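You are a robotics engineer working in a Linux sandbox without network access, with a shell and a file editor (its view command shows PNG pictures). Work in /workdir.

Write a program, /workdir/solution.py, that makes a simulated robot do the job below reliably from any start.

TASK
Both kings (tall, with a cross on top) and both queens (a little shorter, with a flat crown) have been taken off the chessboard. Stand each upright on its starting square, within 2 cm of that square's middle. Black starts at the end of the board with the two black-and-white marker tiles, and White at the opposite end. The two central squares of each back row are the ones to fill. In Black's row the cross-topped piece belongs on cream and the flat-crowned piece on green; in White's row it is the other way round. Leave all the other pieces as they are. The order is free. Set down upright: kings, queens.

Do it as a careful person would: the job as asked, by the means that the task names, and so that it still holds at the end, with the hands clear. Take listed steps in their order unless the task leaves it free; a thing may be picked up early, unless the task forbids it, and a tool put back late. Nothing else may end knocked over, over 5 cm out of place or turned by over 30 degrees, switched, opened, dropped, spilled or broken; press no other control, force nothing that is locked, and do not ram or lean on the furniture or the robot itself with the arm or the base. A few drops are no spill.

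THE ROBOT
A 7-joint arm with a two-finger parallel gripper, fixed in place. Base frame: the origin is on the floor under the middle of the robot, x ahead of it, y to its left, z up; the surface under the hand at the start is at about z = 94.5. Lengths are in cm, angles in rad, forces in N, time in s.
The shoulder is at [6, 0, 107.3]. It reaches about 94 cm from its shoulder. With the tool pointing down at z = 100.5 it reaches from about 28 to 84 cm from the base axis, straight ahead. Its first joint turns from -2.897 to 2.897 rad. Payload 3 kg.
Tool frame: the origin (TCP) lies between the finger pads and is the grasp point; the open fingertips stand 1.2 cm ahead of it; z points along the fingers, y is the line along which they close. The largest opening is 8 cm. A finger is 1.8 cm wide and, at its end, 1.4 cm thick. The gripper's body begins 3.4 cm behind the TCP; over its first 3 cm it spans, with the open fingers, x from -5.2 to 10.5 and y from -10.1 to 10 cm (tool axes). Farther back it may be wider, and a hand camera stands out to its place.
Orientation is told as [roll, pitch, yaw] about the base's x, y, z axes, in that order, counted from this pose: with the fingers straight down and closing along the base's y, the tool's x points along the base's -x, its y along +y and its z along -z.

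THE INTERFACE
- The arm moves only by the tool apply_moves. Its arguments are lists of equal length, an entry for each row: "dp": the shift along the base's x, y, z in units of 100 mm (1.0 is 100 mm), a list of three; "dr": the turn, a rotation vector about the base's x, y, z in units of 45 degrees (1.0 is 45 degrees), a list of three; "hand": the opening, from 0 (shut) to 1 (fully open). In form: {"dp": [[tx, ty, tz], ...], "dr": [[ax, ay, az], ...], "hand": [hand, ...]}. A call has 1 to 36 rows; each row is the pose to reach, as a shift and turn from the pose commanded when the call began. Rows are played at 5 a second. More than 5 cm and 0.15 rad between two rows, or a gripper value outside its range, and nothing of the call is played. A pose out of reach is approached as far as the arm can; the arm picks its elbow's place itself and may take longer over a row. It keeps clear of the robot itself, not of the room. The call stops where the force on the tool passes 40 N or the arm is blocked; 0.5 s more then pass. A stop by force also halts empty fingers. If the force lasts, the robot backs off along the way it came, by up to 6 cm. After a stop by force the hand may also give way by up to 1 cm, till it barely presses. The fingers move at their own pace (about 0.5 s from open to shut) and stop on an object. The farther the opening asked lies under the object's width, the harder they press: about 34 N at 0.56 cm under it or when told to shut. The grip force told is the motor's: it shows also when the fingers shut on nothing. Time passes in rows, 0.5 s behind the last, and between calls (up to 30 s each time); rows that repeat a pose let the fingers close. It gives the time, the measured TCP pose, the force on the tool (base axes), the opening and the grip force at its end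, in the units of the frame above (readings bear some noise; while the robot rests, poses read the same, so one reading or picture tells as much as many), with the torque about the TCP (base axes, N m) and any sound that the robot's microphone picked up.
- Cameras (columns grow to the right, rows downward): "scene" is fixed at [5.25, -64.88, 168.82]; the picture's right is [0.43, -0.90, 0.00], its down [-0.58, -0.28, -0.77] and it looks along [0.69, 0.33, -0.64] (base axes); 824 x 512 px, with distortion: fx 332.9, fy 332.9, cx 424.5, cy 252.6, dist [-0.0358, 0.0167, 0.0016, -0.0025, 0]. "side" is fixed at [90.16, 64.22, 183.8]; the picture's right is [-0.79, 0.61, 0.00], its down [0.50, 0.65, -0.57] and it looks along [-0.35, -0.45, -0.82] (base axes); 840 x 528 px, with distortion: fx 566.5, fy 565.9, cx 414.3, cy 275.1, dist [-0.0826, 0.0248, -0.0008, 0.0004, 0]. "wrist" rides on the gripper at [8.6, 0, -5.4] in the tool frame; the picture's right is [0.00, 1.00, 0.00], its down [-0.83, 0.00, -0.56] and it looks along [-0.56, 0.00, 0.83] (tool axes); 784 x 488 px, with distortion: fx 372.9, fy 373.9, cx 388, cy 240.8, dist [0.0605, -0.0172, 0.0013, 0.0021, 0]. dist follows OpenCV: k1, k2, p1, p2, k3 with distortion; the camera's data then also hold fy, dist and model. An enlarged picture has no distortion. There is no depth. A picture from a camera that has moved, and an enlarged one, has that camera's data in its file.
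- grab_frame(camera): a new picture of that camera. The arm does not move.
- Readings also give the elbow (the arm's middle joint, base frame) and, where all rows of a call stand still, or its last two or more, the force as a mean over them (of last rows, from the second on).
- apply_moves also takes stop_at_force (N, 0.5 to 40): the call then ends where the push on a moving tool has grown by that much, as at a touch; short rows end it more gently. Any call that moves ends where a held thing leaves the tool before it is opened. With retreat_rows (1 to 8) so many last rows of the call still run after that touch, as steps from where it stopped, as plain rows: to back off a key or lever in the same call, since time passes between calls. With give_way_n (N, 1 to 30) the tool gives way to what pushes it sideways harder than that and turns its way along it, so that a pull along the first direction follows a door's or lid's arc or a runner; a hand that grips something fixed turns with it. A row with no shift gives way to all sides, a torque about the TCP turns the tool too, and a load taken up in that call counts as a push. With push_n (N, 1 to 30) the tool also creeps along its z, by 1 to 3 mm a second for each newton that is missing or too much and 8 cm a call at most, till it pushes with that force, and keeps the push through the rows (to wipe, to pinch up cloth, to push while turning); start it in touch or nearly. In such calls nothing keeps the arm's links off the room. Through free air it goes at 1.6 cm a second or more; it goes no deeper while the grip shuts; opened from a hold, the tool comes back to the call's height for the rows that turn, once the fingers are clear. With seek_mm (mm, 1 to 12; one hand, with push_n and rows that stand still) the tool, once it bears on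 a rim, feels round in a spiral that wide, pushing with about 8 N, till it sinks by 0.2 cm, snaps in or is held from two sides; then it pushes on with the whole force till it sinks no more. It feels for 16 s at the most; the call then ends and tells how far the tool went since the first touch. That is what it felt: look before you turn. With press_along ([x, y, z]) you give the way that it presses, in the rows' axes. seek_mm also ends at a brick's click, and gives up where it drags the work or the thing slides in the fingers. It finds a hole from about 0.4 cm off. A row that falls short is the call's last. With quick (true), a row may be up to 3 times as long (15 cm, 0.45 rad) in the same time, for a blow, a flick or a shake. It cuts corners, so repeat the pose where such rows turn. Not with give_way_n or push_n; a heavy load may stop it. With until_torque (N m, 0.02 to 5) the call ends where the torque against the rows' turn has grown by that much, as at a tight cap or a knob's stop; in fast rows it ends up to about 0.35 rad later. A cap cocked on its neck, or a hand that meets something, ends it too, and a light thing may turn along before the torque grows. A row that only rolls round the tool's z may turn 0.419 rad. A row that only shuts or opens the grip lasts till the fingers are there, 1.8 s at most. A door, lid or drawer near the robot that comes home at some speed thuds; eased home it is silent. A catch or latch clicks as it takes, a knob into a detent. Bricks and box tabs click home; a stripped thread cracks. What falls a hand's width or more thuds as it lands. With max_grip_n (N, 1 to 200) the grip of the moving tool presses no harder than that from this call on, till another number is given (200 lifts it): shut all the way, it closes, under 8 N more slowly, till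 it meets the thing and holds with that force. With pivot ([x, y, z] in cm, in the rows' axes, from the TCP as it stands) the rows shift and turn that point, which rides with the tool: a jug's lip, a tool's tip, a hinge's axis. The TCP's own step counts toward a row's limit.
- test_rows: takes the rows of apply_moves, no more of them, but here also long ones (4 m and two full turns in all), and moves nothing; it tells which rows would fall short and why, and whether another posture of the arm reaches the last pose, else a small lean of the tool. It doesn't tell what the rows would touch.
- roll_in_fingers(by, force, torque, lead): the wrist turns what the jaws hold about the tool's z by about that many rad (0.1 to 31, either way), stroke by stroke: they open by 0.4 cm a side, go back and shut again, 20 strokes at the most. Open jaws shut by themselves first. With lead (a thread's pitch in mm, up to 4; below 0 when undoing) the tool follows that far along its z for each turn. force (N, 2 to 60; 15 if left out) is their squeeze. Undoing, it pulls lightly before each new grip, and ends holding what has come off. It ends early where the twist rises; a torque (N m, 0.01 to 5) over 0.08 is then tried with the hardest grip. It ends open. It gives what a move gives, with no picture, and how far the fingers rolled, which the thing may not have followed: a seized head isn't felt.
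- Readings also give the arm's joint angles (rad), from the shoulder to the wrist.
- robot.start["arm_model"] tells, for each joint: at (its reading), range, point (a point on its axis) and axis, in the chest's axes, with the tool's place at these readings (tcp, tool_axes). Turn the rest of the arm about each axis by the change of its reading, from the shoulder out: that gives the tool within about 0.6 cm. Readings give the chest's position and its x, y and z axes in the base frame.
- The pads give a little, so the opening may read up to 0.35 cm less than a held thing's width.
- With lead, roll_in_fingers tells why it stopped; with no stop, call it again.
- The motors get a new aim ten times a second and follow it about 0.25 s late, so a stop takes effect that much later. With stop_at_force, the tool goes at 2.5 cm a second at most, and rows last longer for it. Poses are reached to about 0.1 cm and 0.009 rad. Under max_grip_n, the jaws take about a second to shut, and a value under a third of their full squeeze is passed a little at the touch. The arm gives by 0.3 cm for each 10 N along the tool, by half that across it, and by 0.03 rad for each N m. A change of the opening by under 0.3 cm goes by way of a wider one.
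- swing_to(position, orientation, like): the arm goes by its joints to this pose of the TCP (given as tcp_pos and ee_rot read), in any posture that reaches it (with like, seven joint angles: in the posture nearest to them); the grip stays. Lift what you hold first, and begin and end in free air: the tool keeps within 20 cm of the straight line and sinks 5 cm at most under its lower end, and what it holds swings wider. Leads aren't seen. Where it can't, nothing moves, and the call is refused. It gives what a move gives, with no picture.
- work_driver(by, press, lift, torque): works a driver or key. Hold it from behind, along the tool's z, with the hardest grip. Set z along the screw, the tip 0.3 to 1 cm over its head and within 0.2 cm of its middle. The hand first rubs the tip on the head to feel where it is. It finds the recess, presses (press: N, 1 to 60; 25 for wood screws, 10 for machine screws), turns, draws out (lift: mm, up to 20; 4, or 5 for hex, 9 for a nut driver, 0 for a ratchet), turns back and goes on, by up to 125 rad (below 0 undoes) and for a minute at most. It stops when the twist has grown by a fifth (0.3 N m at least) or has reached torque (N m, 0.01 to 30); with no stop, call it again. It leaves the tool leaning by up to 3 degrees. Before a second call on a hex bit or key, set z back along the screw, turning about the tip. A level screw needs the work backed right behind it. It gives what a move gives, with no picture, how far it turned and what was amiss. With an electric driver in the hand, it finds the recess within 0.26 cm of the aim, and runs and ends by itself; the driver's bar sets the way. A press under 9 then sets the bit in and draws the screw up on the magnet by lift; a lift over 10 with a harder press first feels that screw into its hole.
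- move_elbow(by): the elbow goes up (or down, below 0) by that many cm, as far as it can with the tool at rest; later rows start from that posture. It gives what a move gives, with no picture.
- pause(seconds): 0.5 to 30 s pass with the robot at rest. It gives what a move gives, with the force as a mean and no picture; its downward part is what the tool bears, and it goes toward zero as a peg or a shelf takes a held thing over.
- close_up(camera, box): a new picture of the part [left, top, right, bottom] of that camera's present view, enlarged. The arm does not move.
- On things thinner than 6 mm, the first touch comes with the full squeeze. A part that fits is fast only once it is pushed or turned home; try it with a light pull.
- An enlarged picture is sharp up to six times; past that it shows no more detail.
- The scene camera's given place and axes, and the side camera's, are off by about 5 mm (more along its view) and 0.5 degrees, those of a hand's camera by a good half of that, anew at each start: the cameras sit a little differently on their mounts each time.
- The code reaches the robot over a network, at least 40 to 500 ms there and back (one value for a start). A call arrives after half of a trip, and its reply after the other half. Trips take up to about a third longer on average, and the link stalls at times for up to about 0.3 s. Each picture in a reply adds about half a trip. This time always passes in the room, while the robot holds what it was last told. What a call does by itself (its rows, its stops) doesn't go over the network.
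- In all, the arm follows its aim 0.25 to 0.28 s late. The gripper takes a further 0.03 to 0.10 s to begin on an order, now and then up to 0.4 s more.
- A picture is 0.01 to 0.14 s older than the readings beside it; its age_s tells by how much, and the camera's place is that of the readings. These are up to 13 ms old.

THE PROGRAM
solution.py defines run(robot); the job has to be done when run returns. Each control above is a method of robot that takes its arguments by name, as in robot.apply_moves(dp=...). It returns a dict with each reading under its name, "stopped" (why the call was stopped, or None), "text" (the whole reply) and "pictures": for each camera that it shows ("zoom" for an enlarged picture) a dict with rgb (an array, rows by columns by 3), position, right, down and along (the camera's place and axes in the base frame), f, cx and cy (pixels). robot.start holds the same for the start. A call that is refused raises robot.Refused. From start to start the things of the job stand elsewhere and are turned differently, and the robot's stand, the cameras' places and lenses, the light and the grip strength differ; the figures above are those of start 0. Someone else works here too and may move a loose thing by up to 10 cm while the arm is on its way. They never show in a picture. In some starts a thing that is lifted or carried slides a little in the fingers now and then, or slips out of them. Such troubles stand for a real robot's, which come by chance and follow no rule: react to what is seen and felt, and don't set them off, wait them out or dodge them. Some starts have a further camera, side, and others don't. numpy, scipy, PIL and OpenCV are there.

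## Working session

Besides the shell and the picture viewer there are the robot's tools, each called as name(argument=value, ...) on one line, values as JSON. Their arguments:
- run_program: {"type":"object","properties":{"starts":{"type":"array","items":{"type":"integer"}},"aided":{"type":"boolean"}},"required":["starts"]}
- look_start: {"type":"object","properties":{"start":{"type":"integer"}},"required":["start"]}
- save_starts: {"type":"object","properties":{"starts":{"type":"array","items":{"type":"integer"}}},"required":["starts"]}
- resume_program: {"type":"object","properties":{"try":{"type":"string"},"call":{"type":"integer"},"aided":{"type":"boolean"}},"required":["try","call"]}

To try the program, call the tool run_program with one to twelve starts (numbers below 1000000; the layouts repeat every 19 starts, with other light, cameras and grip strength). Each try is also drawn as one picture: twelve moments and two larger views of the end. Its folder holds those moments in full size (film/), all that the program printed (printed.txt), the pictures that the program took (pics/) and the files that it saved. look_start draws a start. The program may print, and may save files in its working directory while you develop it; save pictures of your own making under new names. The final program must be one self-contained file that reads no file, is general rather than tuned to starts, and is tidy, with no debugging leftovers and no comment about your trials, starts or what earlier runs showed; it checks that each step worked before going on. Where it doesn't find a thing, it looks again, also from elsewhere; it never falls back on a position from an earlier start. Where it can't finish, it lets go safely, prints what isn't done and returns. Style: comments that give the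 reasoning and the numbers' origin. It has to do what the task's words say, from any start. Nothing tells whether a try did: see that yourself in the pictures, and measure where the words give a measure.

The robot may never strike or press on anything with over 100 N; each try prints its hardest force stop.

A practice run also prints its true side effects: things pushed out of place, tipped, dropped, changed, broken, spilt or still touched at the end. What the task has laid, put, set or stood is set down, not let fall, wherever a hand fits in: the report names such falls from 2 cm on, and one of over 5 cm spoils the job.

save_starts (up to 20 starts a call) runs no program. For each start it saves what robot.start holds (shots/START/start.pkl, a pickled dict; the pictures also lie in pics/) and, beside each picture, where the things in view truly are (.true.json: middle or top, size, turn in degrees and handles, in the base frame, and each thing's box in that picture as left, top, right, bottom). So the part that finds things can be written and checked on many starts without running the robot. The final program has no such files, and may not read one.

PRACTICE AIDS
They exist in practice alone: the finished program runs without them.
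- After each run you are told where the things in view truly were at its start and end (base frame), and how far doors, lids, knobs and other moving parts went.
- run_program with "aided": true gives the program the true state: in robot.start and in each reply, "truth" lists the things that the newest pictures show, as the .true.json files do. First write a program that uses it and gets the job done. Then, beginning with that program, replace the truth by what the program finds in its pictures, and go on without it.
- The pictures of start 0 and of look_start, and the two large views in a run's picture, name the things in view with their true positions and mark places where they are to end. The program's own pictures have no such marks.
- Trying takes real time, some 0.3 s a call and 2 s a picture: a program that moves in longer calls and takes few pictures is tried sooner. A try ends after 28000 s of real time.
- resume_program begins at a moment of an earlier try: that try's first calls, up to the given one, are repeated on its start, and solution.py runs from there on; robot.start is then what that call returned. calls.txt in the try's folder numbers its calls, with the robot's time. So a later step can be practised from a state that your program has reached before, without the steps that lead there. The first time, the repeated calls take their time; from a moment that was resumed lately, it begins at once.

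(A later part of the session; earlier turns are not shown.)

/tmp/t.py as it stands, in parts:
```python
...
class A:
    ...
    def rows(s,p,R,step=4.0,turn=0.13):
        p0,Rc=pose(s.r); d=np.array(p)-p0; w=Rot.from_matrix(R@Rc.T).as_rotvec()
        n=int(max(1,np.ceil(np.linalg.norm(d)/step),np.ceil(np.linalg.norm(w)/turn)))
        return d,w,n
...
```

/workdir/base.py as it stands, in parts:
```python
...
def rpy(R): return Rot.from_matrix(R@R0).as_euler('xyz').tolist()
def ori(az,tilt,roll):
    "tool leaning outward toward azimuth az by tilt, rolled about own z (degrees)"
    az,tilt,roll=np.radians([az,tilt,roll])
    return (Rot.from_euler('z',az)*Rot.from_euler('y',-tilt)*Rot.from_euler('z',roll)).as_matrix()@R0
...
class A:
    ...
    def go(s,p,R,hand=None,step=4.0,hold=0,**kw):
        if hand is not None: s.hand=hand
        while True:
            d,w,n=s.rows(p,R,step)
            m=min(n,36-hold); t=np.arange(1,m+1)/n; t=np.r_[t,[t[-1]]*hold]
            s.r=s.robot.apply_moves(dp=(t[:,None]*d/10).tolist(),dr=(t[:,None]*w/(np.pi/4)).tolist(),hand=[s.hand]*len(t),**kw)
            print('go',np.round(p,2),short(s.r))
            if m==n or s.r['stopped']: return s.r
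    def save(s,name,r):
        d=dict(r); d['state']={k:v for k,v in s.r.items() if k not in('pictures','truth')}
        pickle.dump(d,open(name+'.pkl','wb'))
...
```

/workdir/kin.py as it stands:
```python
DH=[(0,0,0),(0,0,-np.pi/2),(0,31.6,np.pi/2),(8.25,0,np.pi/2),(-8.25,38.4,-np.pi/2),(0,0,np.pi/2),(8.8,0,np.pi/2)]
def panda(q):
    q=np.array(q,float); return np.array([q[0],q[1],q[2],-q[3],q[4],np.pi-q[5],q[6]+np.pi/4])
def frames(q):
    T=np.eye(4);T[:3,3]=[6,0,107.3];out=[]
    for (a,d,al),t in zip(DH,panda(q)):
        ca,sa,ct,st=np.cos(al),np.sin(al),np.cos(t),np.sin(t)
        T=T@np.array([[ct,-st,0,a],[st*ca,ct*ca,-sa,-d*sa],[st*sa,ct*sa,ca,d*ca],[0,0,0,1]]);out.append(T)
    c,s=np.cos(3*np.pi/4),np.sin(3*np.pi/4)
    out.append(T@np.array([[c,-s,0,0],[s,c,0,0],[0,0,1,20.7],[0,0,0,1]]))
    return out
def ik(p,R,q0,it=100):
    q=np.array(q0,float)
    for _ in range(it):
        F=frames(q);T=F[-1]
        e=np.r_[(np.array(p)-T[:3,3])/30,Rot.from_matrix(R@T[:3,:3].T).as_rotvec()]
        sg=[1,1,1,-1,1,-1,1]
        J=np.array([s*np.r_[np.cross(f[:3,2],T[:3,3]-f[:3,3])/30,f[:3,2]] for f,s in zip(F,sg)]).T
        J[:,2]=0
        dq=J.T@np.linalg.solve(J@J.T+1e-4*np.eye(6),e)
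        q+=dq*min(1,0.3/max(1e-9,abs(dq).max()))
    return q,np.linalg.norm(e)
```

View /workdir/v/b.png

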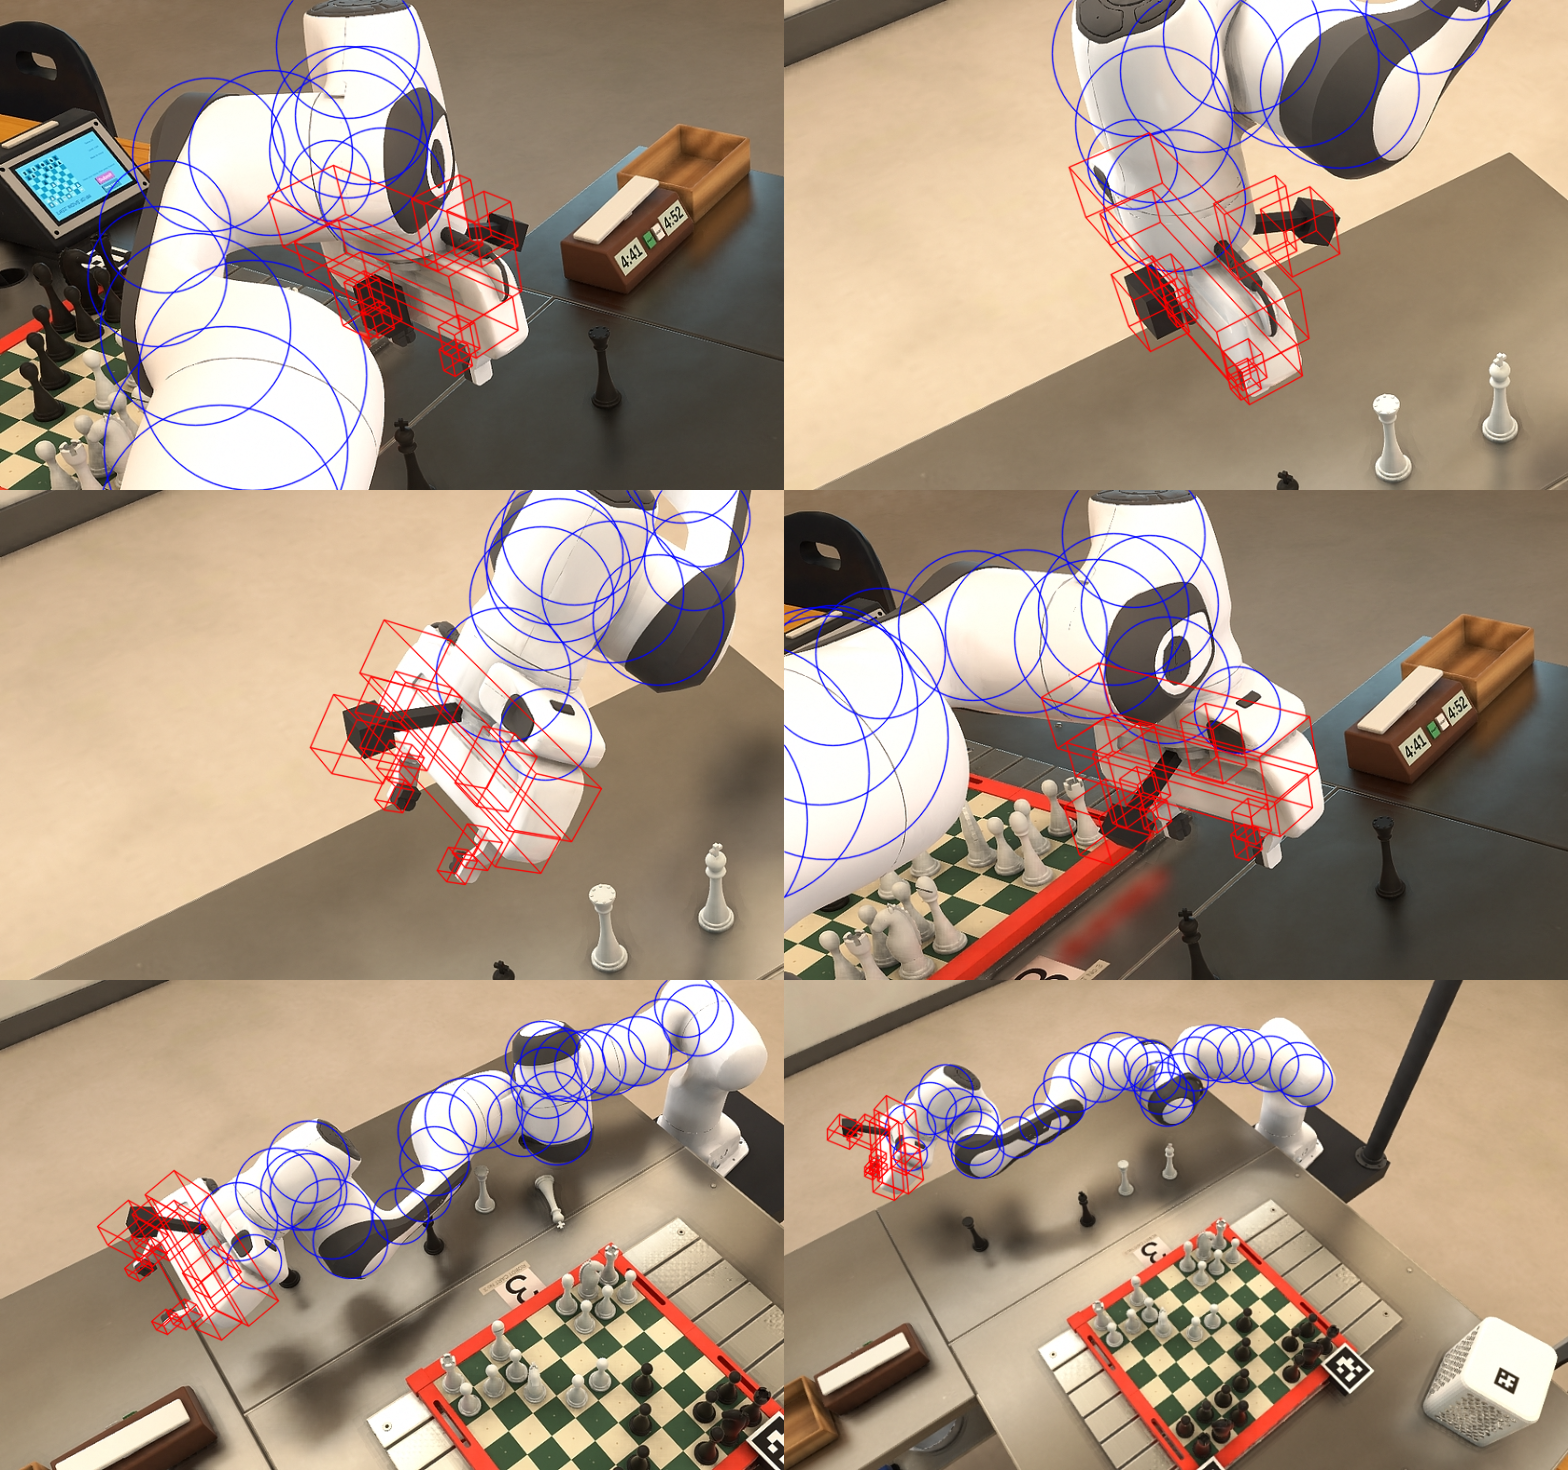

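```bash
cd /workdir; cat >> kin.py <<'E'
def swing(a,p,az,tilt,roll):
    R=ori(az,tilt,roll)
    b=np.arctan2(p[1],p[0]-6)
    q,e=ik(p,R,[b,0.2,0,1.8,0,1.2,b-np.radians(az+roll)])
    q0=np.array(a.r['joint angles']); n=int(np.ceil(abs(q-q0)[:4].max()/0.6))
    for i in range(1,n+1):
        qi=q0+(q-q0)*i/n; T=frames(qi)[-1]
        a.r=a.robot.swing_to(position=T[:3,3].tolist(),orientation=rpy(T[:3,:3]),like=qi.tolist())
def tr(a,near):
    ts=[t for t in a.r['truth'] if t['name'] in('chess king','chess queen')]
    t=min(ts,key=lambda t:np.linalg.norm(np.array(t['centre'][:2])-near[:2]))
    return t
E
cat base.py kin.py | sed "s/            print('go'.*/            if s.r['stopped']: print('   STOP',s.r['stopped'])/" > solution.py; cat >> solution.py <<'E'
def run(robot):
    a=A(robot)
    def rep(tag):
        t=tr(a,a.r['tcp_pos']); print(tag,a.r['time'],a.r['tcp_pos'],'w',a.r['gripper_width'],a.r['finger_force'],'F',a.r['wrist_force'],t['name'][6:],t['centre'],t['tilt'],t['foot_top_z'])
    for (x,y),hs,top in (((53.9,-0.5),(8.9,8.3,7.7,7.2,6.8,6.4,6.0,5.6),8.6),((43.5,1.6),(9.4,8.8,8.2,7.6,7.2,6.8),9.7)):
        swing(a,[x,y,116],0,0,90)
        R=ori(0,0,90)
        for h in hs:
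            a.go([x,y,94.5+h],R,hand=0.5,step=2,hold=1)
            a.go([x,y,94.5+h],R,hand=0.0,hold=4,max_grip_n=10); rep(f'h {h}')
            a.go([x,y,94.5+h],R,hand=0.0,hold=2,max_grip_n=200); rep(f'    ')
            a.go([x,y,94.5+h],R,hand=0.5,hold=2)
            x,y=tr(a,[x,y])['centre'][:2]
        for h in ((8.0,6.3) if top<9 else (7.0,8.0)):
            a.go([x,y,94.5+h],R,hand=0.5,step=2,hold=1)
            a.go([x,y,94.5+h],R,hand=0.0,hold=4); rep(f'grip {h}')
            a.go([x,y,104.5+h],R,step=2); rep('up')
            a.save(f'held{top}_{h}',robot.grab_frame(camera='wrist'))
            a.go([x,y-15,104.5+h],R,step=4); rep('side')
            a.go([x,y-15,104.5+h],ori(0,40,90),step=4); rep('tilt')
            a.go([x,y-15,104.5+h],ori(-90,40,180),step=4); rep('tilt')
            a.go([x,y,104.5+h],R,step=4); rep('back')
            a.go([x,y,95.5+h],R,step=2,hold=1); rep('low')
            a.go([x,y,93.8+h],R,step=0.15,stop_at_force=3); rep('touch')
            a.go(a.r['tcp_pos'],R,hand=0.5,hold=2); rep('open')
            x,y=tr(a,[x,y])['centre'][:2]
        a.go([x,y,116],R)
E
```

```text
(no output)
```

run_program(starts=[0], aided=true)

```text
start 0: the program ran to its end; ended at 164 s after 106 calls; force stops 0; side effects: none; picture: runs/007_start0/film.png
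truly, at the start (base frame, cm): chess king middle [65.0, 1.5, 99.3], turned 122.0 degrees; square e8 top [63.9, 52.1, 98.1], turned 1.0 degrees; chess queen middle [85.9, -6.6, 98.8], turned -3.0 degrees; square d8 top [60.0, 52.0, 98.1], turned 1.0 degrees; chess king middle [43.5, 1.6, 99.3], turned 5.0 degrees; square e1 top [64.4, 24.6, 98.1], turned 1.0 degrees; chess queen middle [53.9, -0.5, 98.8], turned 154.0 degrees; square d1 top [60.5, 24.5, 98.1], turned 1.0 degrees; chess rook middle [48.7, 24.3, 101.7], turned -118.0 degrees; chess pawn middle [48.6, 28.4, 101.1], turned -74.0 degrees; chess knight middle [52.4, 24.5, 101.9], turned 150.0 degrees; chess pawn middle [52.7, 28.3, 101.1], turned -176.0 degrees; chess pawn middle [48.3, 47.8, 101.1], turned -16.0 degrees; chess rook middle [48.1, 51.8, 101.7], turned 90.0 degrees; chess bishop middle [56.7, 24.5, 102.0], turned -179.0 degrees; chess pawn middle [56.5, 28.4, 101.1], turned -2.0 degrees
truly, at the end (base frame, cm): chess king middle [65.0, 1.5, 99.3], turned 122.0 degrees; square e8 top [63.9, 52.1, 98.1], turned 1.0 degrees; chess queen middle [85.9, -6.6, 98.8], turned -3.0 degrees; square d8 top [60.0, 52.0, 98.1], turned 1.0 degrees; chess king middle [43.5, 1.6, 99.3], turned 6.0 degrees; square e1 top [64.4, 24.6, 98.1], turned 1.0 degrees; chess queen middle [53.6, -0.6, 98.8], turned 152.0 degrees; square d1 top [60.5, 24.5, 98.1], turned 1.0 degrees; chess rook middle [48.7, 24.3, 101.7], turned -118.0 degrees; chess knight middle [52.4, 24.5, 101.9], turned 150.0 degrees; chess bishop middle [56.7, 24.5, 102.0], turned -179.0 degrees; chess pawn middle [48.6, 28.4, 101.1], turned -74.0 degrees; chess pawn middle [52.7, 28.3, 101.1], turned -176.0 degrees; chess pawn middle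 [56.5, 28.4, 101.1], turned -2.0 degrees; chess bishop middle [68.3, 24.7, 102.0], turned 81.0 degrees; chess pawn middle [68.4, 28.6, 101.1], turned -169.0 degrees
truly, parts that move: top drawer slides from 0 (shut) to 300 (open) mm: 0 at the start, 0 to 0 on the way, 0 at the end
.67 31.6 F [0.4, 0.4, 0.7] king [43.4, 1.4, 99.4] 0 [94.5, 104.2]
h 6.8 122.9 [43.34, 1.39, 101.3] w 1.89 0.1 F [0.1, 0.1, -0.4] king [43.4, 1.4, 99.3] 0 [94.5, 104.2]
     124.2 [43.44, 1.41, 101.33] w 1.53 31.9 F [0.2, 0.3, -0.3] king [43.4, 1.5, 99.4] 0 [94.5, 104.2]
grip 7.0 128.3 [43.4, 1.54, 101.5] w 1.57 33.8 F [0.6, -0.2, 0.2] king [43.4, 1.6, 99.5] 1 [94.6, 104.3]
up 130.2 [43.55, 1.4, 111.49] w 1.57 34.2 F [-0.4, -0.1, 0.2] king [43.6, 1.5, 109.4] 0 [104.6, 114.3]
side 132.2 [43.23, -13.33, 111.67] w 1.57 34.0 F [-0.4, -0.7, 0.4] king [43.2, -13.3, 109.6] 1 [104.7, 114.5]
tilt 134.1 [43.37, -13.6, 111.33] w 1.57 34.6 F [0.1, -1.0, -0.7] king [44.7, -13.5, 109.8] 40 [104.9, 114.6]
tilt 136.4 [43.38, -13.49, 111.48] w 1.57 33.7 F [-0.5, 0.4, -0.1] king [43.4, -14.8, 109.9] 40 [105.1, 114.7]
back 138.3 [43.56, 1.36, 111.61] w 1.57 33.9 F [-0.2, -0.2, -0.3] king [43.6, 1.4, 109.6] 0 [104.7, 114.4]
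low 140.2 [43.18, 1.63, 102.47] w 1.57 33.9 F [0.4, -0.6, -0.3] king [43.2, 1.7, 100.4] 0 [95.5, 105.3]
   STOP stopped in row 9: the force on the tool changed by as much as was asked; the commanded pose now lies on the row's line, as far along as the tool got
touch 142.8 [43.44, 1.53, 101.42] w 1.57 33.8 F [0.2, 0.2, 0.7] king [43.5, 1.6, 99.4] 0 [94.5, 104.2]
open 144.1 [43.45, 1.54, 101.42] w 4.0 0.1 F [-1.5, -0.3, 0.0] king [43.5, 1.6, 99.3] 0 [94.5, 104.2]
grip 8.0 146.9 [43.52, 1.59, 102.53] w 1.64 34.3 F [0.3, -0.6, -0.2] king [43.5, 1.6, 99.4] 0 [94.6, 104.3]
up 148.6 [43.42, 1.59, 112.47] w 1.64 33.8 F [-0.9, -0.9, -0.7] king [43.4, 1.6, 109.4] 1 [104.5, 114.3]
side 150.5 [43.37, -13.41, 112.9] w 1.64 34.3 F [0.2, -0.2, -0.3] king [43.4, -13.4, 109.8] 0 [105.0, 114.7]
tilt 152.5 [43.72, -13.38, 112.15] w 1.64 33.4 F [-1.0, -0.3, -0.7] king [45.7, -13.4, 109.8] 40 [104.9, 114.7]
tilt 154.8 [43.51, -13.41, 112.51] w 1.66 34.0 F [0.5, 0.3, -0.9] king [43.5, -15.4, 110.2] 40 [105.3, 115.0]
back 156.7 [43.35, 1.75, 112.3] w 1.65 34.4 F [0.6, -0.2, 0.5] king [43.3, 1.7, 109.2] 0 [104.4, 114.1]
low 158.6 [43.61, 1.3, 103.71] w 1.63 34.3 F [1.2, 0.5, -1.2] king [43.6, 1.3, 100.6] 0 [95.8, 105.5]
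   STOP stopped in row 11: the force on the tool changed by as much as was asked; the commanded pose now lies on the row's line, as far along as the tool got
touch 161.5 [43.47, 1.62, 102.44] w 1.65 33.9 F [-0.4, -0.1, -0.5] king [43.5, 1.6, 99.4] 0 [94.5, 104.2]
open 162.8 [43.51, 1.75, 102.44] w 4.06 0.1 F [0.2, -0.7, -0.8] king [43.5, 1.6, 99.3] 0 [94.5, 104.2]
```

```bash
cd /workdir; head -48 runs/006_start0/printed.txt
```

```text
head: cannot open 'runs/006_start0/printed.txt' for reading: No such file or directory
```

```bash
cd /workdir; head -48 runs/007_start0/printed.txt | cut -c1-150; python3 - <<'E'
import pickle,cv2,numpy as np,glob
ims=[pickle.load(open(f,'rb'))['pictures']['wrist']['rgb'][:,200:580,::-1] for f in sorted(glob.glob('runs/007_start0/held*.pkl'))]
cv2.imwrite('v/a.png',np.hstack(ims))
E
```

```text
h 8.9 9.2 [53.89, -0.5, 103.45] w 2.2 8.8 F [-0.1, -1.2, 0.3] queen [53.9, -0.5, 98.8] 0 [94.5, 103.1]
     10.6 [53.91, -0.57, 103.44] w 2.05 33.7 F [-0.2, 0.7, 0.0] queen [53.9, -0.6, 98.8] 0 [94.5, 103.1]
h 8.3 14.7 [53.78, -0.57, 102.75] w 2.14 6.9 F [0.5, -0.5, -0.4] queen [53.8, -0.6, 98.9] 0 [94.6, 103.2]
     16.0 [53.94, -0.61, 102.79] w 2.04 33.3 F [0.7, 0.4, -0.2] queen [53.9, -0.7, 98.9] 0 [94.6, 103.2]
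h 7.7 20.1 [53.81, -0.65, 102.2] w 2.07 4.5 F [0.3, 0.3, 0.6] queen [53.9, -0.7, 98.8] 1 [94.5, 103.2]
     21.4 [53.94, -0.69, 102.17] w 2.0 33.9 F [-0.3, 0.6, -0.5] queen [54.0, -0.7, 98.8] 1 [94.5, 103.1]
h 7.2 25.5 [54.08, -0.72, 101.63] w 1.9 0.1 F [0.5, -0.2, -0.2] queen [54.1, -0.7, 98.8] 0 [94.5, 103.1]
     26.8 [54.09, -0.72, 101.75] w 1.62 32.9 F [0.9, 0.0, -0.2] queen [54.1, -0.8, 98.9] 0 [94.6, 103.2]
h 6.8 30.9 [54.18, -0.79, 101.35] w 1.78 0.2 F [-0.4, -0.1, 0.1] queen [54.1, -0.8, 98.8] 0 [94.5, 103.1]
     32.2 [54.13, -0.7, 101.34] w 1.39 33.1 F [-0.4, 0.3, -0.4] queen [54.1, -0.7, 98.8] 0 [94.5, 103.1]
h 6.4 36.3 [54.1, -0.64, 100.88] w 1.9 0.0 F [-0.2, -0.5, -0.6] queen [54.1, -0.7, 98.8] 0 [94.5, 103.1]
     37.6 [54.08, -0.76, 100.94] w 1.37 33.4 F [0.0, 0.5, -0.8] queen [54.0, -0.8, 98.9] 2 [94.5, 103.2]
h 6.0 41.7 [53.71, -0.84, 100.45] w 1.93 0.1 F [-0.2, -0.6, 0.4] queen [53.7, -0.8, 98.8] 0 [94.5, 103.1]
     43.0 [53.66, -0.74, 100.55] w 1.03 34.7 F [-1.0, 0.2, 0.1] queen [53.7, -0.7, 98.9] 0 [94.6, 103.2]
h 5.6 47.1 [53.69, -0.81, 100.18] w 1.94 0.0 F [-0.4, 0.0, -0.5] queen [53.7, -0.7, 98.8] 0 [94.5, 103.1]
     48.4 [53.64, -0.72, 100.17] w 1.02 34.0 F [1.2, -0.5, 3.0] queen [53.7, -0.6, 98.8] 0 [94.5, 103.1]
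grip 8.0 53.1 [53.67, -0.59, 102.54] w 2.11 34.0 F [-0.2, -1.0, -0.4] queen [53.6, -0.6, 98.9] 1 [94.6, 103.2]
up 54.8 [53.7, -0.37, 112.56] w 2.11 33.9 F [0.3, -0.1, 0.0] queen [53.6, -0.4, 108.9] 1 [104.6, 113.2]
side 56.6 [53.87, -15.6, 112.61] w 2.11 33.8 F [0.9, -0.5, 0.3] queen [53.8, -15.6, 109.0] 1 [104.6, 113.3]
tilt 58.5 [53.57, -15.59, 112.34] w 2.11 34.2 F [0.3, 0.3, -0.7] queen [55.9, -15.6, 109.5] 40 [104.8, 114.2]
tilt 60.8 [53.64, -15.66, 112.66] w 2.11 34.3 F [-0.1, -0.2, -0.7] queen [53.6, -18.0, 109.8] 40 [105.2, 114.5]
back 62.7 [53.67, -0.67, 112.37] w 2.11 34.3 F [-0.4, -0.2, 0.0] queen [53.7, -0.6, 108.7] 0 [104.4, 113.1]
low 64.6 [53.77, -0.54, 103.52] w 2.11 34.5 F [-0.4, 0.3, -0.6] queen [53.7, -0.5, 99.9] 1 [95.5, 104.2]
   STOP stopped in row 10: the force on the tool changed by as much as was asked; the commanded pose now lies on the row's line, as far along as the t
touch 67.2 [53.63, -0.55, 102.46] w 2.11 34.3 F [-0.4, 0.3, 0.5] queen [53.6, -0.5, 98.8] 1 [94.5, 103.1]
open 68.6 [53.73, -0.51, 102.46] w 4.02 0.0 F [0.2, -0.1, 0.5] queen [53.6, -0.5, 98.8] 0 [94.5, 103.1]
grip 6.3 71.4 [53.49, -0.62, 100.83] w 1.03 33.9 F [-0.6, -0.3, 0.0] queen [53.5, -0.6, 99.2] 0 [94.9, 103.5]
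up 73.1 [53.66, -0.37, 110.79] w 1.03 34.1 F [0.0, 0.2, -0.1] queen [53.7, -0.4, 109.2] 0 [104.9, 113.5]
side 74.9 [53.78, -15.53, 110.79] w 1.03 34.0 F [0.0, 0.1, -1.2] queen [53.8, -15.5, 109.2] 0 [104.8, 113.5]
tilt 76.8 [53.39, -15.6, 110.82] w 1.03 34.1 F [0.0, 0.1, 0.5] queen [54.4, -15.6, 109.6] 40 [104.9, 114.3]
tilt 79.2 [53.63, -15.45, 110.87] w 1.03 33.7 F [0.3, 0.0, -0.6] queen [53.6, -16.5, 109.6] 40 [104.9, 114.3]
back 81.1 [53.48, -0.47, 110.7] w 1.03 34.2 F [0.5, -0.8, 1.0] queen [53.5, -0.5, 109.1] 0 [104.8, 113.4]
low 83.0 [53.7, -0.63, 101.62] w 1.03 34.4 F [0.1, -0.8, -0.4] queen [53.7, -0.6, 100.0] 0 [95.7, 104.3]
touch 85.9 [53.6, -0.62, 100.44] w 1.03 33.5 F [-0.2, -0.1, 0.2] queen [53.6, -0.6, 98.8] 0 [94.5, 103.1]
open 87.2 [53.6, -0.59, 100.35] w 4.03 0.0 F [-0.6, -0.8, 0.5] queen [53.6, -0.6, 98.8] 0 [94.5, 103.1]
h 9.4 95.9 [43.55, 1.66, 104.0] w 1.95 0.2 F [-0.3, 0.2, -0.3] king [43.5, 1.6, 99.3] 0 [94.5, 104.2]
     97.2 [43.42, 1.59, 104.0] w 1.12 34.2 F [0.6, 0.7, 2.9] king [43.4, 1.6, 99.4] 0 [94.5, 104.2]
h 8.8 101.3 [43.55, 1.64, 103.35] w 1.94 0.0 F [-1.0, 0.2, -0.5] king [43.5, 1.6, 99.4] 0 [94.5, 104.2]
     102.6 [43.55, 1.64, 103.35] w 1.64 31.4 F [-0.4, -0.2, 1.7] king [43.5, 1.6, 99.4] 0 [94.5, 104.2]
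h 8.2 106.7 [43.52, 1.71, 102.71] w 1.97 0.0 F [-0.8, -0.1, 0.3] king [43.5, 1.6, 99.3] 0 [94.5, 104.2]
     108.0 [43.52, 1.62, 102.74] w 1.66 31.6 F [-0.2, -0.5, -0.3] king [43.5, 1.5, 99.4] 1 [94.5, 104.2]
h 7.6 112.1 [43.46, 1.5, 102.08] w 1.82 0.0 F [-0.5, -0.3, 0.5] king [43.5, 1.5, 99.4] 0 [94.5, 104.2]
     113.4 [43.34, 1.46, 102.12] w 1.67 31.6 F [0.2, 0.0, 1.2] king [43.4, 1.5, 99.4] 0 [94.5, 104.2]
h 7.2 117.5 [43.25, 1.56, 101.64] w 1.88 0.0 F [0.2, -0.2, 0.2] king [43.3, 1.5, 99.4] 0 [94.5, 104.2]
     118.8 [43.4, 1.51, 101.64] w 1.67 31.6 F [0.4, 0.4, 0.7] king [43.4, 1.4, 99.4] 0 [94.5, 104.2]
h 6.8 122.9 [43.34, 1.39, 101.3] w 1.89 0.1 F [0.1, 0.1, -0.4] king [43.4, 1.4, 99.3] 0 [94.5, 104.2]
     124.2 [43.44, 1.41, 101.33] w 1.53 31.9 F [0.2, 0.3, -0.3] king [43.4, 1.5, 99.4] 0 [94.5, 104.2]
grip 7.0 128.3 [43.4, 1.54, 101.5] w 1.57 33.8 F [0.6, -0.2, 0.2] king [43.4, 1.6, 99.5] 1 [94.6, 104.3]
```

View /workdir/v/a.png

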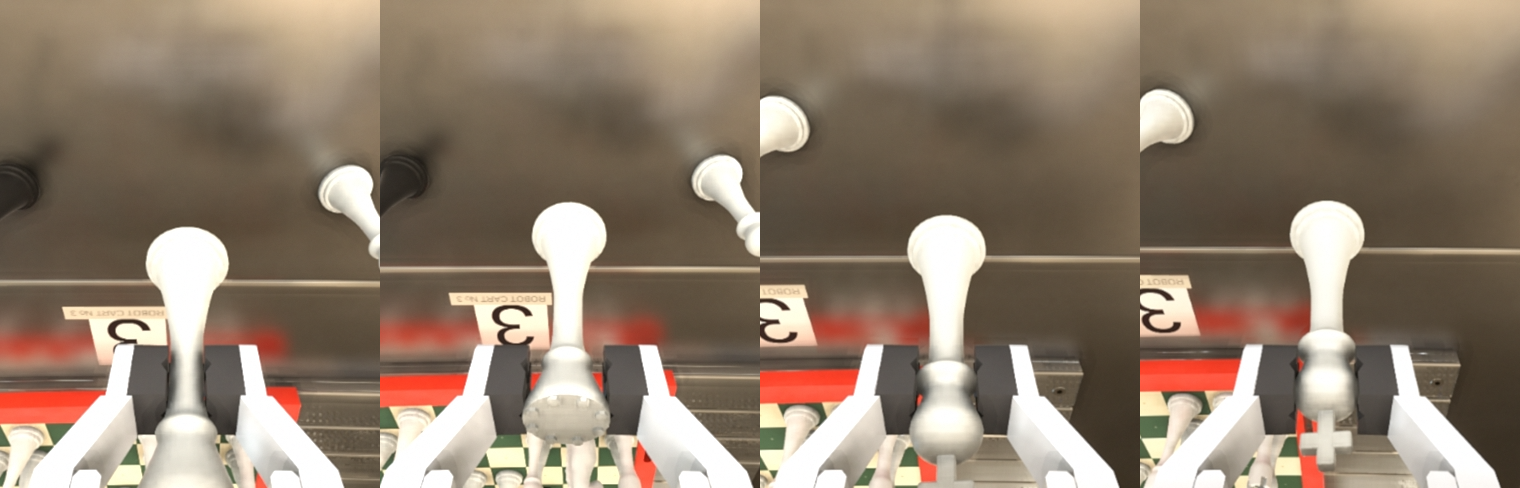

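```bash
mkdir -p /workdir/src; cd /workdir; cat > src/a_head.py <<'E'
"""Stand both kings and both queens on their starting squares.

The hand camera finds the board and the loose pieces, a model of the whole arm picks grips and
an order that touch nothing else, and every piece is looked at before it is taken, while it is
held and after it is let go.  Lengths are in cm, in the base frame; angles are in rad unless a
name or a comment says degrees.
"""
import itertools
from dataclasses import dataclass, field, replace

import cv2
import numpy as np
from scipy.optimize import least_squares
from scipy.spatial.transform import Rotation

UP = np.array([0.0, 0.0, 1.0])

# ---------------------------------------------------------------------------------------------
# The chess set (sizes measured in close pictures)
# ---------------------------------------------------------------------------------------------
TABLE_Z = 94.5          # from the robot's description; the board's measured height refines it
BOARD_RISE = 3.6        # playing surface above the table
SQUARE = 3.93           # pitch of the squares
FRAME = 18.2            # from the board's middle to the outside of its red frame

# Turned outlines as (height, radius).  The king's cross counts as its upright bar only.
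PROFILE = {
    "king": np.array([(0, 1.5), (0.2, 1.6), (0.4, 1.56), (0.45, 1.42), (0.7, 1.4), (0.76, 1.17),
                      (2, 0.87), (3.5, 0.59), (5, 0.49), (6, 0.54), (6.25, 0.77), (6.38, 0.86),
                      (6.55, 0.77), (6.75, 0.6), (7.3, 0.78), (7.72, 0.9), (8.1, 0.73),
                      (8.4, 0.22), (9.6, 0.2)]),
    "queen": np.array([(0, 1.5), (0.2, 1.6), (0.4, 1.56), (0.45, 1.42), (0.7, 1.4), (0.76, 1.17),
                       (2, 0.84), (3.5, 0.54), (5, 0.44), (6.3, 0.48), (6.7, 0.67), (6.82, 0.73),
                       (6.95, 0.7), (7.1, 0.66), (7.52, 0.84), (8.3, 1.11), (8.45, 1.06),
                       (8.6, 0.8)]),
}
# Balls (height, radius) that wrap a piece, for keeping clear of it.  "other" wraps any of the
# smaller pieces: the bishop is the tallest (7.9), the knight's head the widest.
WRAP = {
    "king": [(0.6, 1.65), (2.2, 1.1), (3.6, 0.9), (5, 0.9), (6.4, 1.0), (7.7, 1.0), (9.05, 0.75)],
    "queen": [(0.6, 1.65), (2.2, 1.1), (3.6, 0.9), (5, 0.9), (6.4, 0.9), (7.9, 1.25)],
    "other": [(0.6, 1.55), (2.6, 1.4), (4.6, 1.4), (6.5, 1.45)],
}
# Where the pads go on a standing piece: on the king's collar and head, on the queen's crown.
# Both leave the hand's body (3.4 behind the pads) above the tallest piece.
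GRIP_HEIGHT = {"king": 7.2, "queen": 8.0}
OPENING = 4.0           # 0.9 of room on each side of the widest head
HELD_WIDTH = (0.6, 3.3)  # the fingers stand this far apart on a stem and on a foot, at the most
E
cat > src/b_geom.py <<'E'


def unit(v):
    return v / np.maximum(np.linalg.norm(v, axis=-1, keepdims=True), 1e-9)


def heading(angle):
    """Level unit vector(s) at this angle from the base's x."""
    angle = np.asarray(angle, float)
    return np.stack([np.cos(angle), np.sin(angle), np.zeros_like(angle)], -1)


def turn(rotvec):
    return Rotation.from_rotvec(rotvec).as_matrix()


def box_distance(points, middle, half):
    """Distance of points from an axis-parallel box, negative inside."""
    out = np.abs(points - middle) - half
    return np.linalg.norm(np.maximum(out, 0), axis=-1) + np.minimum(out.max(-1), 0)


@dataclass(eq=False)
class Piece:
    colour: str
    kind: str
    foot: np.ndarray = None                                  # middle of its underside
    axis: np.ndarray = field(default_factory=UP.copy)        # from the foot to the top
    score: float = 0.0                                       # how well pictures bear it out

    @property
    def name(self):
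        return f"{self.colour} {self.kind}"

    @property
    def standing(self):
        return self.axis[2] > 0.9

    def point(self, height):
        return self.foot + height * self.axis

    def balls(self):
        return np.array([(*self.point(h), r) for h, r in WRAP[self.kind]])


@dataclass(eq=False)
class Board:
    """Its y axis runs from White's end to Black's, its x axis along the rows."""
    middle: np.ndarray
    yaw: float
    green: int = 0          # (file + row) % 2 of the green squares, both counted from 0
    empty: frozenset = frozenset()      # squares that were seen to be bare

    @property
    def axes(self):
        return turn(self.yaw * UP)

    @property
    def table_z(self):
        return self.middle[2] - BOARD_RISE

    def to_base(self, x, y):
        x, y = np.broadcast_arrays(x, y)
        return self.middle + np.stack([x, y, np.zeros(x.shape)], -1) @ self.axes.T

    def to_board(self, points):
        return (points - self.middle) @ self.axes

    def square(self, file, row):
        return self.to_base((file - 3.5) * SQUARE, (row - 3.5) * SQUARE)

    def home(self, piece):
        """White's king and Black's queen belong on green, the other two on cream."""
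        row = 0 if piece.colour == "white" else 7
        on_green = (piece.colour == "white") == (piece.kind == "king")
        file = next(f for f in (3, 4) if ((f + row) % 2 == self.green) == on_green)
        return self.square(file, row)

    def distance(self, points):
        """Distance from the board's slab, taken to reach down to the table."""
        return box_distance(self.to_board(points), -2 * UP, np.array([FRAME, FRAME, 2.2]))

    def balls(self):
        """The other pieces: every square counts as taken unless it was seen bare."""
        free = self.empty | {(3, 0), (4, 0), (3, 7), (4, 7)}
        return np.vstack([Piece("", "other", self.square(*at)).balls()
                          for at in itertools.product(range(8), repeat=2) if at not in free])


# ---------------------------------------------------------------------------------------------
# The arm's shape and reach
# ---------------------------------------------------------------------------------------------
SHOULDER = np.array([6.0, 0.0, 107.3])
TOOL_DOWN = np.diag([-1.0, 1.0, -1.0])      # the tool's axes when its orientation reads zero
# Per joint: offset, length, twist (modified Denavit-Hartenberg), then the sign and the zero of
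# its reading.  They reproduce the points and axes in robot.start["arm_model"].
LINKS = [(0, 0, 0, 1, 0), (0, 0, -np.pi / 2, 1, 0), (0, 31.6, np.pi / 2, 1, 0),
         (8.25, 0, np.pi / 2, -1, 0), (-8.25, 38.4, -np.pi / 2, 1, 0),
         (0, 0, np.pi / 2, -1, np.pi), (8.8, 20.7, np.pi / 2, 1, np.pi)]
# The joints' ranges, less about 0.15 because the arm's own posture strays from the planned one.
# The elbow's lower end is where the arm is straight.
JOINT_MIN = np.array([-2.7, -1.6, -2.7, 0.47, -2.7, -0.42, -3.5])
JOINT_MAX = np.array([2.7, 1.6, 2.7, 2.88, 2.7, 2.97, 1.9])
# Balls (link, x, y, z, radius) around the links from the upper arm to the wrist, and boxes
# (middle, half size; tool axes) around the hand, fitted to the robot's outline in pictures.
ARM_BALLS = np.array([
    (1, 0, -13, 0, 6), (1, 0, -18, 0, 6), (2, 0, 0, -10, 6), (2, 2, 1.5, -6, 5.8),
    (2, 5, 3.5, -3, 5.8), (2, 8.25, 6, 0, 5.6), (2, 8.25, 2, 0, 5.6), (3, 0, 0, 2, 5.6),
    (3, 0, 0, 6, 5.6), (3, -4, 3, 3.5, 5.8), (3, -8.25, 6.5, 1, 5.8), (3, -8.25, 11, 0, 6),
    (4, 0, 0, -22, 6), (4, 0, 4, -18, 5.2), (4, 0, 2.5, -13, 5.2), (4, 0, 7.5, -13, 4),
    (4, 0, 4, -6.5, 5.2), (4, 0, 8.5, -7, 4), (4, 0, 8, 0, 5), (4, 0, 4, 0, 5.4),
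    (5, 0, 0, 1, 5.2), (5, 4.4, 0, 0, 5.2), (5, 8.8, 3.5, 0, 5), (5, 8.8, -1.5, 0, 5),
    (6, 0, 0, -13.2, 4.8), (6, 0, -6.4, -12.2, 3.4)])
HAND_BOXES = np.array([
    [(0, 0, -5), (2.2, 10.2, 1.6)], [(0, 0, -8.7), (3.2, 10.4, 2.3)],       # body
    [(-3.6, 0, -5.9), (1.6, 1.6, 2.5)],                                     # block on its back
    [(8.8, 0, -5.9), (2.0, 1.6, 2.1)], [(5.5, 0, -8), (2.5, 0.7, 3)]])      # camera and bracket
CORNERS = np.array(list(itertools.product((-1, 1), repeat=3)))


def hand_boxes(opening):
    """The hand's boxes with those of both pads and both fingers."""
    y = opening / 2
    fingers = [box for s in (-1, 1) for box in ([(0, s * (y + 0.7), 0.2), (0.9, 0.7, 1.0)],
                                                [(0, s * (y + 1.6), -2.1), (1.05, 1.0, 1.3)])]
    return np.concatenate([HAND_BOXES, fingers])


def link_frames(joints):
    """The seven links' frames (n, 7, 4, 4) for n postures; the last one is the tool's."""
    joints = np.atleast_2d(joints)
    frame = np.tile(np.eye(4), (len(joints), 1, 1))
    frame[:, :3, 3] = SHOULDER
    frames = []
    for (offset, length, twist, sign, zero), reading in zip(LINKS, joints.T):
        c, s = np.cos(sign * reading + zero), np.sin(sign * reading + zero)
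        ct, st = np.cos(twist), np.sin(twist)
        step = np.zeros_like(frame)
        step[:, 0, 0], step[:, 0, 1] = c, -s
        step[:, 1, 0], step[:, 1, 1] = s * ct, c * ct
        step[:, 2, 0], step[:, 2, 1] = s * st, c * st
        step[:, 1:3, 2] = -st, ct
        step[:, :, 3] = offset, -length * st, length * ct, 1
        frame = frame @ step
        frames.append(frame)
    return np.stack(frames, 1)


def bearing(points):
    """Direction of points as seen from the shoulder."""
    return np.arctan2(points[..., 1] - SHOULDER[1], points[..., 0] - SHOULDER[0])


def reach(points):
    return np.linalg.norm((points - SHOULDER)[..., :2], axis=-1)


def tool_axes(facing, lean):
    """The tool with its camera on the side `facing` and its fingertips swung up towards that
    side by `lean`.  The fingers always close along a level line, so they don't twist a piece."""
    facing, lean = np.broadcast_arrays(np.asarray(facing, float), np.asarray(lean, float))
    c, s = np.cos(lean)[..., None], np.sin(lean)[..., None]
    x, z = c * heading(facing) + s * UP, s * heading(facing) - c * UP
    return np.stack([x, np.cross(z, x), z], -1)


def solve_arm(positions, axes):
    """Postures for n tool poses with the elbow straight up (joint 3 at zero), and for each
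    whether it exists.  Damped least squares, begun from a half-stretched arm."""
    positions, axes = np.reshape(positions, (-1, 3)), np.reshape(axes, (-1, 3, 3))
    joints = np.tile([0.0, 0.3, 0, 1.5, 0, 1.2, 0], (len(positions), 1))
    joints[:, 0] = bearing(positions)
    roll = joints[:, 0] - np.arctan2(axes[:, 1, 1], axes[:, 0, 1]) + np.pi / 2
    low = (JOINT_MIN[6] + JOINT_MAX[6]) / 2 - np.pi
    joints[:, 6] = (roll - low) % (2 * np.pi) + low
    signs = np.array([link[3] for link in LINKS]) * [1, 1, 0, 1, 1, 1, 1]
    for _ in range(40):
        frames = link_frames(joints)
        tcp, spin = frames[:, 6, :3, 3], frames[:, :, :3, 2] * signs[:, None]
        twist = Rotation.from_matrix(axes @ frames[:, 6, :3, :3].transpose(0, 2, 1)).as_rotvec()
        # 30 cm of shift weigh as much as one radian.
        error = np.hstack([(positions - tcp) / 30, twist])
        slope = np.concatenate([np.cross(spin, tcp[:, None] - frames[:, :, :3, 3]) / 30, spin], 2)
        normal = slope.transpose(0, 2, 1) @ slope + 2e-4 * np.eye(6)
        step = (slope @ np.linalg.solve(normal, error[..., None]))[..., 0]
        step *= np.minimum(1, 0.3 / (np.abs(step).max(1, keepdims=True) + 1e-9))
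        joints = np.clip(joints + step, JOINT_MIN, JOINT_MAX)
    return joints, np.linalg.norm(error, axis=1) < 0.003


def room_from_balls(joints, opening, balls):
    """Per posture, the least gap between the robot and any of the balls (x, y, z, radius)."""
    frames = link_frames(joints)
    if not len(balls):
        return np.full(len(frames), np.inf)
    local = (balls[:, :3] - frames[:, 6, None, :3, 3]) @ frames[:, 6, :3, :3]
    hand = np.min([box_distance(local, *box) for box in hand_boxes(opening)], 0)
    centres = arm_centres(frames)
    squares = ((centres ** 2).sum(-1)[..., None] + (balls[:, :3] ** 2).sum(-1)
               - 2 * centres @ balls[:, :3].T)
    arm = (np.sqrt(np.maximum(squares, 0)) - ARM_BALLS[:, 4, None]).min(1)
    return (np.minimum(hand, arm - ARM_DOUBT) - balls[:, 3]).min(1)


def room_from_ground(joints, opening, board):
    """Per posture, the least gap between the robot and the table or the board's slab."""
    frames = link_frames(joints)
    boxes = hand_boxes(opening)
    # Points along each box's long (y) edges, since an edge may meet the board between corners.
    edges = np.vstack([CORNERS * [1, t, 1] for t in (1, 0.6, 0.2)])
    local = (boxes[:, None, 0] + boxes[:, None, 1] * edges).reshape(-1, 3)
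    hand = local @ frames[:, 6, :3, :3].transpose(0, 2, 1) + frames[:, 6, None, :3, 3]
    points = np.concatenate([hand, arm_centres(frames)], 1)
    radii = np.r_[np.zeros(len(local)), ARM_BALLS[:, 4] + ARM_DOUBT]
    return (np.minimum(points[..., 2] - board.table_z, board.distance(points)) - radii).min(1)


def arm_centres(frames):
    links = frames[:, ARM_BALLS[:, 0].astype(int)]
    return (links[..., :3, :3] @ ARM_BALLS[:, 1:4, None])[..., 0] + links[..., :3, 3]


ARM_DOUBT = 0.5         # the links' places are less sure than the hand's
E
cat src/a_head.py src/b_geom.py > /tmp/t.py; cat >> /tmp/t.py <<'E'
import pickle,json,glob,time
m=pickle.load(open('shots/0/start.pkl','rb'))['arm_model']
print(np.round(link_frames(m['at'])[0,6],3))
def layout(i):
    seen={}
    for f in glob.glob(f'shots/{i}/pics/*.true.json'):
        for t in json.load(open(f))['things']:
            seen[(t['name'],tuple(t.get('centre',t.get('top'))))]=t
    sq={k[0][7:]:np.array(k[1]) for k in seen if k[0].startswith('square')}
    mid=np.mean(list(sq.values()),0);d=sq['d8']+sq['e8']-sq['d1']-sq['e1']
    b=Board(mid,np.arctan2(d[1],d[0])-np.pi/2)
    occ={(f,r) for f,r in [(0,0),(1,0),(2,0),(5,0),(7,0),(0,1),(1,1),(2,1),(5,1),(6,1),(7,1),(5,2),(3,3),(4,3),(2,4),(3,4),(4,5),(0,6),(1,6),(5,6),(6,6),(7,6),(0,7),(1,7),(2,7),(5,7),(6,7),(7,7)]}
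    b.empty=frozenset(set(itertools.product(range(8),repeat=2))-occ)
    ps=[Piece('?',k[0][6:],np.array([k[1][0],k[1][1],94.5])) for k in seen if k[0] in('chess king','chess queen')]
    return b,ps
leans=np.radians([-10,0,10,20,25,30,35,40,45,50,55,60,65]);fac=np.radians(np.arange(-180,180,15))
Lg,Fg=[a.ravel() for a in np.meshgrid(leans,fac,indexing='ij')]
def ev(pts,R,balls,b):
    room=np.full(len(R),9.)
    for p in pts:
        q,ok=solve_arm(np.broadcast_to(p,(len(R),3)),R)
        room=np.minimum(room,np.where(ok,np.minimum(room_from_balls(q,OPENING,balls),room_from_ground(q,OPENING,b)),-9))
    return room.reshape(len(leans),-1).max(1)
print(np.degrees(leans))
t0=time.time()
for i in (2,13,18,11,7,15):
    b,ps=layout(i);print('==',i)
    for p in ps:
        if reach(p.foot)<76 and reach(p.foot)>30: continue
        R=tool_axes(bearing(p.foot)+Fg,Lg);G=p.point(GRIP_HEIGHT[p.kind])
        print('pick ',p.kind,round(reach(p.foot),1),np.round(ev([G,G+1.5*UP],R,b.balls(),b),1))
    for c in('white','black'):
      for k,o in(('king','queen'),('queen','king')):
        f=b.home(Piece(c,k));R=tool_axes(bearing(f)+Fg,Lg);G=f+GRIP_HEIGHT[k]*UP
        if i not in(13,18,11) and c=='black' or (c=='white' and i!=2):continue
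        print('place',c,k,round(reach(f),1),np.round(ev([G,G+10.5*UP],R,b.balls(),b),1),'\n   with partner       ',np.round(ev([G,G+10.5*UP],R,np.vstack([b.balls(),Piece(c,o,b.home(Piece(c,o))).balls()]),b),1))
print(time.time()-t0)
E
python3 /tmp/t.py
```

```text
[[ -1.      0.      0.     27.595]
 [  0.      1.      0.     31.426]
 [ -0.      0.     -1.    129.232]
 [  0.      0.      0.      1.   ]]
[-10.   0.  10.  20.  25.  30.  35.  40.  45.  50.  55.  60.  65.]
== 2
pick  king 93.7 [-9.  -9.  -9.  -9.  -9.  -9.  -9.  -9.  -9.  -9.   1.9  2.   1.2]
pick  queen 86.6 [-9.  -9.  -9.  -9.   6.5  6.5  6.5  6.5  5.3  3.8  5.7  5.2  4.7]
place white king 46.4 [ 1.4  1.8  1.8  1.3  0.9  0.6  0.5  0.5  0.1 -0.1 -0.3 -0.5 -0.7] 
   with partner        [ 1.4  1.8  1.8  1.3  0.9  0.6  0.3  0.  -0.  -0.1 -0.3 -0.5 -0.7]
place white queen 42.7 [ 2.   1.8  2.   1.9  1.5  1.   0.9  0.7  0.6  0.6  0.3  0.1 -0.1] 
   with partner        [ 2.   1.8  2.   1.9  1.5  1.   0.6  0.3 -0.1 -0.5 -0.6 -0.6 -0.6]
== 13
pick  king 92.3 [-9.  -9.  -9.  -9.  -9.  -9.  -9.  -9.   5.7  5.4  4.9  4.   2.2]
place black king 87.3 [-9.  -9.  -9.  -9.  -9.  -9.   0.3  0.3  0.2 -0.1 -0.2 -0.3 -0.9] 
   with partner        [-9.  -9.  -9.  -9.  -9.  -9.  -0.2 -0.4 -0.6 -0.7 -0.9 -1.  -1.1]
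place black queen 84.1 [-9.  -9.  -9.  -9.   1.1  1.1  0.9  0.9  0.5  0.1 -0.2 -0.5 -0.7] 
   with partner        [-9.  -9.  -9.  -9.   0.8  1.1  0.8  0.6  0.5  0.1 -0.2 -0.5 -0.7]
== 18
pick  king 84.5 [-9.  -9.  -9.   5.8  5.7  5.7  5.7  5.7  5.7  5.4  4.9  4.4  3.9]
pick  queen 89.7 [-9.  -9.  -9.  -9.  -9.  -9.   6.5  6.5  6.5  6.2  5.7  5.2  4.3]
place black king 81.6 [-9.  -9.  -9.   0.7  0.9  0.5  0.5  0.4  0.1  0.1 -0.  -0.4 -0.8] 
   with partner        [-9.  -9.  -9.   0.3  0.1 -0.2 -0.3 -0.5 -0.8 -1.  -1.1 -1.2 -1.3]
place black queen 78.8 [-9.  -9.  -9.   2.   1.5  1.3  1.2  0.9  0.6  0.3  0.1 -0.2 -0.3] 
   with partner        [-9.  -9.  -9.   2.   1.5  1.   1.   0.9  0.6  0.3  0.1 -0.2 -0.3]
== 11
pick  queen 76.4 [6.7 6.8 6.7 6.6 6.5 6.5 6.5 6.5 6.5 6.2 5.7 5.2 4.7]
pick  king 77.8 [5.9 6.  5.9 5.8 5.7 5.7 5.7 5.7 5.7 5.4 4.9 4.4 3.9]
place black king 82.6 [-9.  -9.  -9.   0.5  0.9  0.5  0.4  0.5  0.4  0.4  0.3 -0.3 -0.9] 
   with partner        [-9.  -9.  -9.   0.5  0.2 -0.1 -0.3 -0.5 -0.6 -0.8 -0.9 -1.  -1.1]
place black queen 79.3 [-9.  -9.  -9.   2.   1.6  1.2  1.   0.9  0.7  0.6  0.3 -0.1 -0.4] 
   with partner        [-9.  -9.  -9.   2.   1.5  1.2  0.8  0.7  0.6  0.6  0.3 -0.1 -0.4]
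== 7
pick  king 91.0 [-9.  -9.  -9.  -9.  -9.  -9.  -9.   5.7  5.7  5.4  4.9  4.   2.9]
pick  queen 25.2 [ 4.7 -9.   6.7  6.6  6.5  6.5  6.1  5.8  5.9  5.9  5.7  5.2  4.7]
== 15
pick  queen 88.5 [-9.  -9.  -9.  -9.  -9.   3.2  4.   4.   5.4  5.1  4.7  4.4  4.1]
5.144148826599121
```

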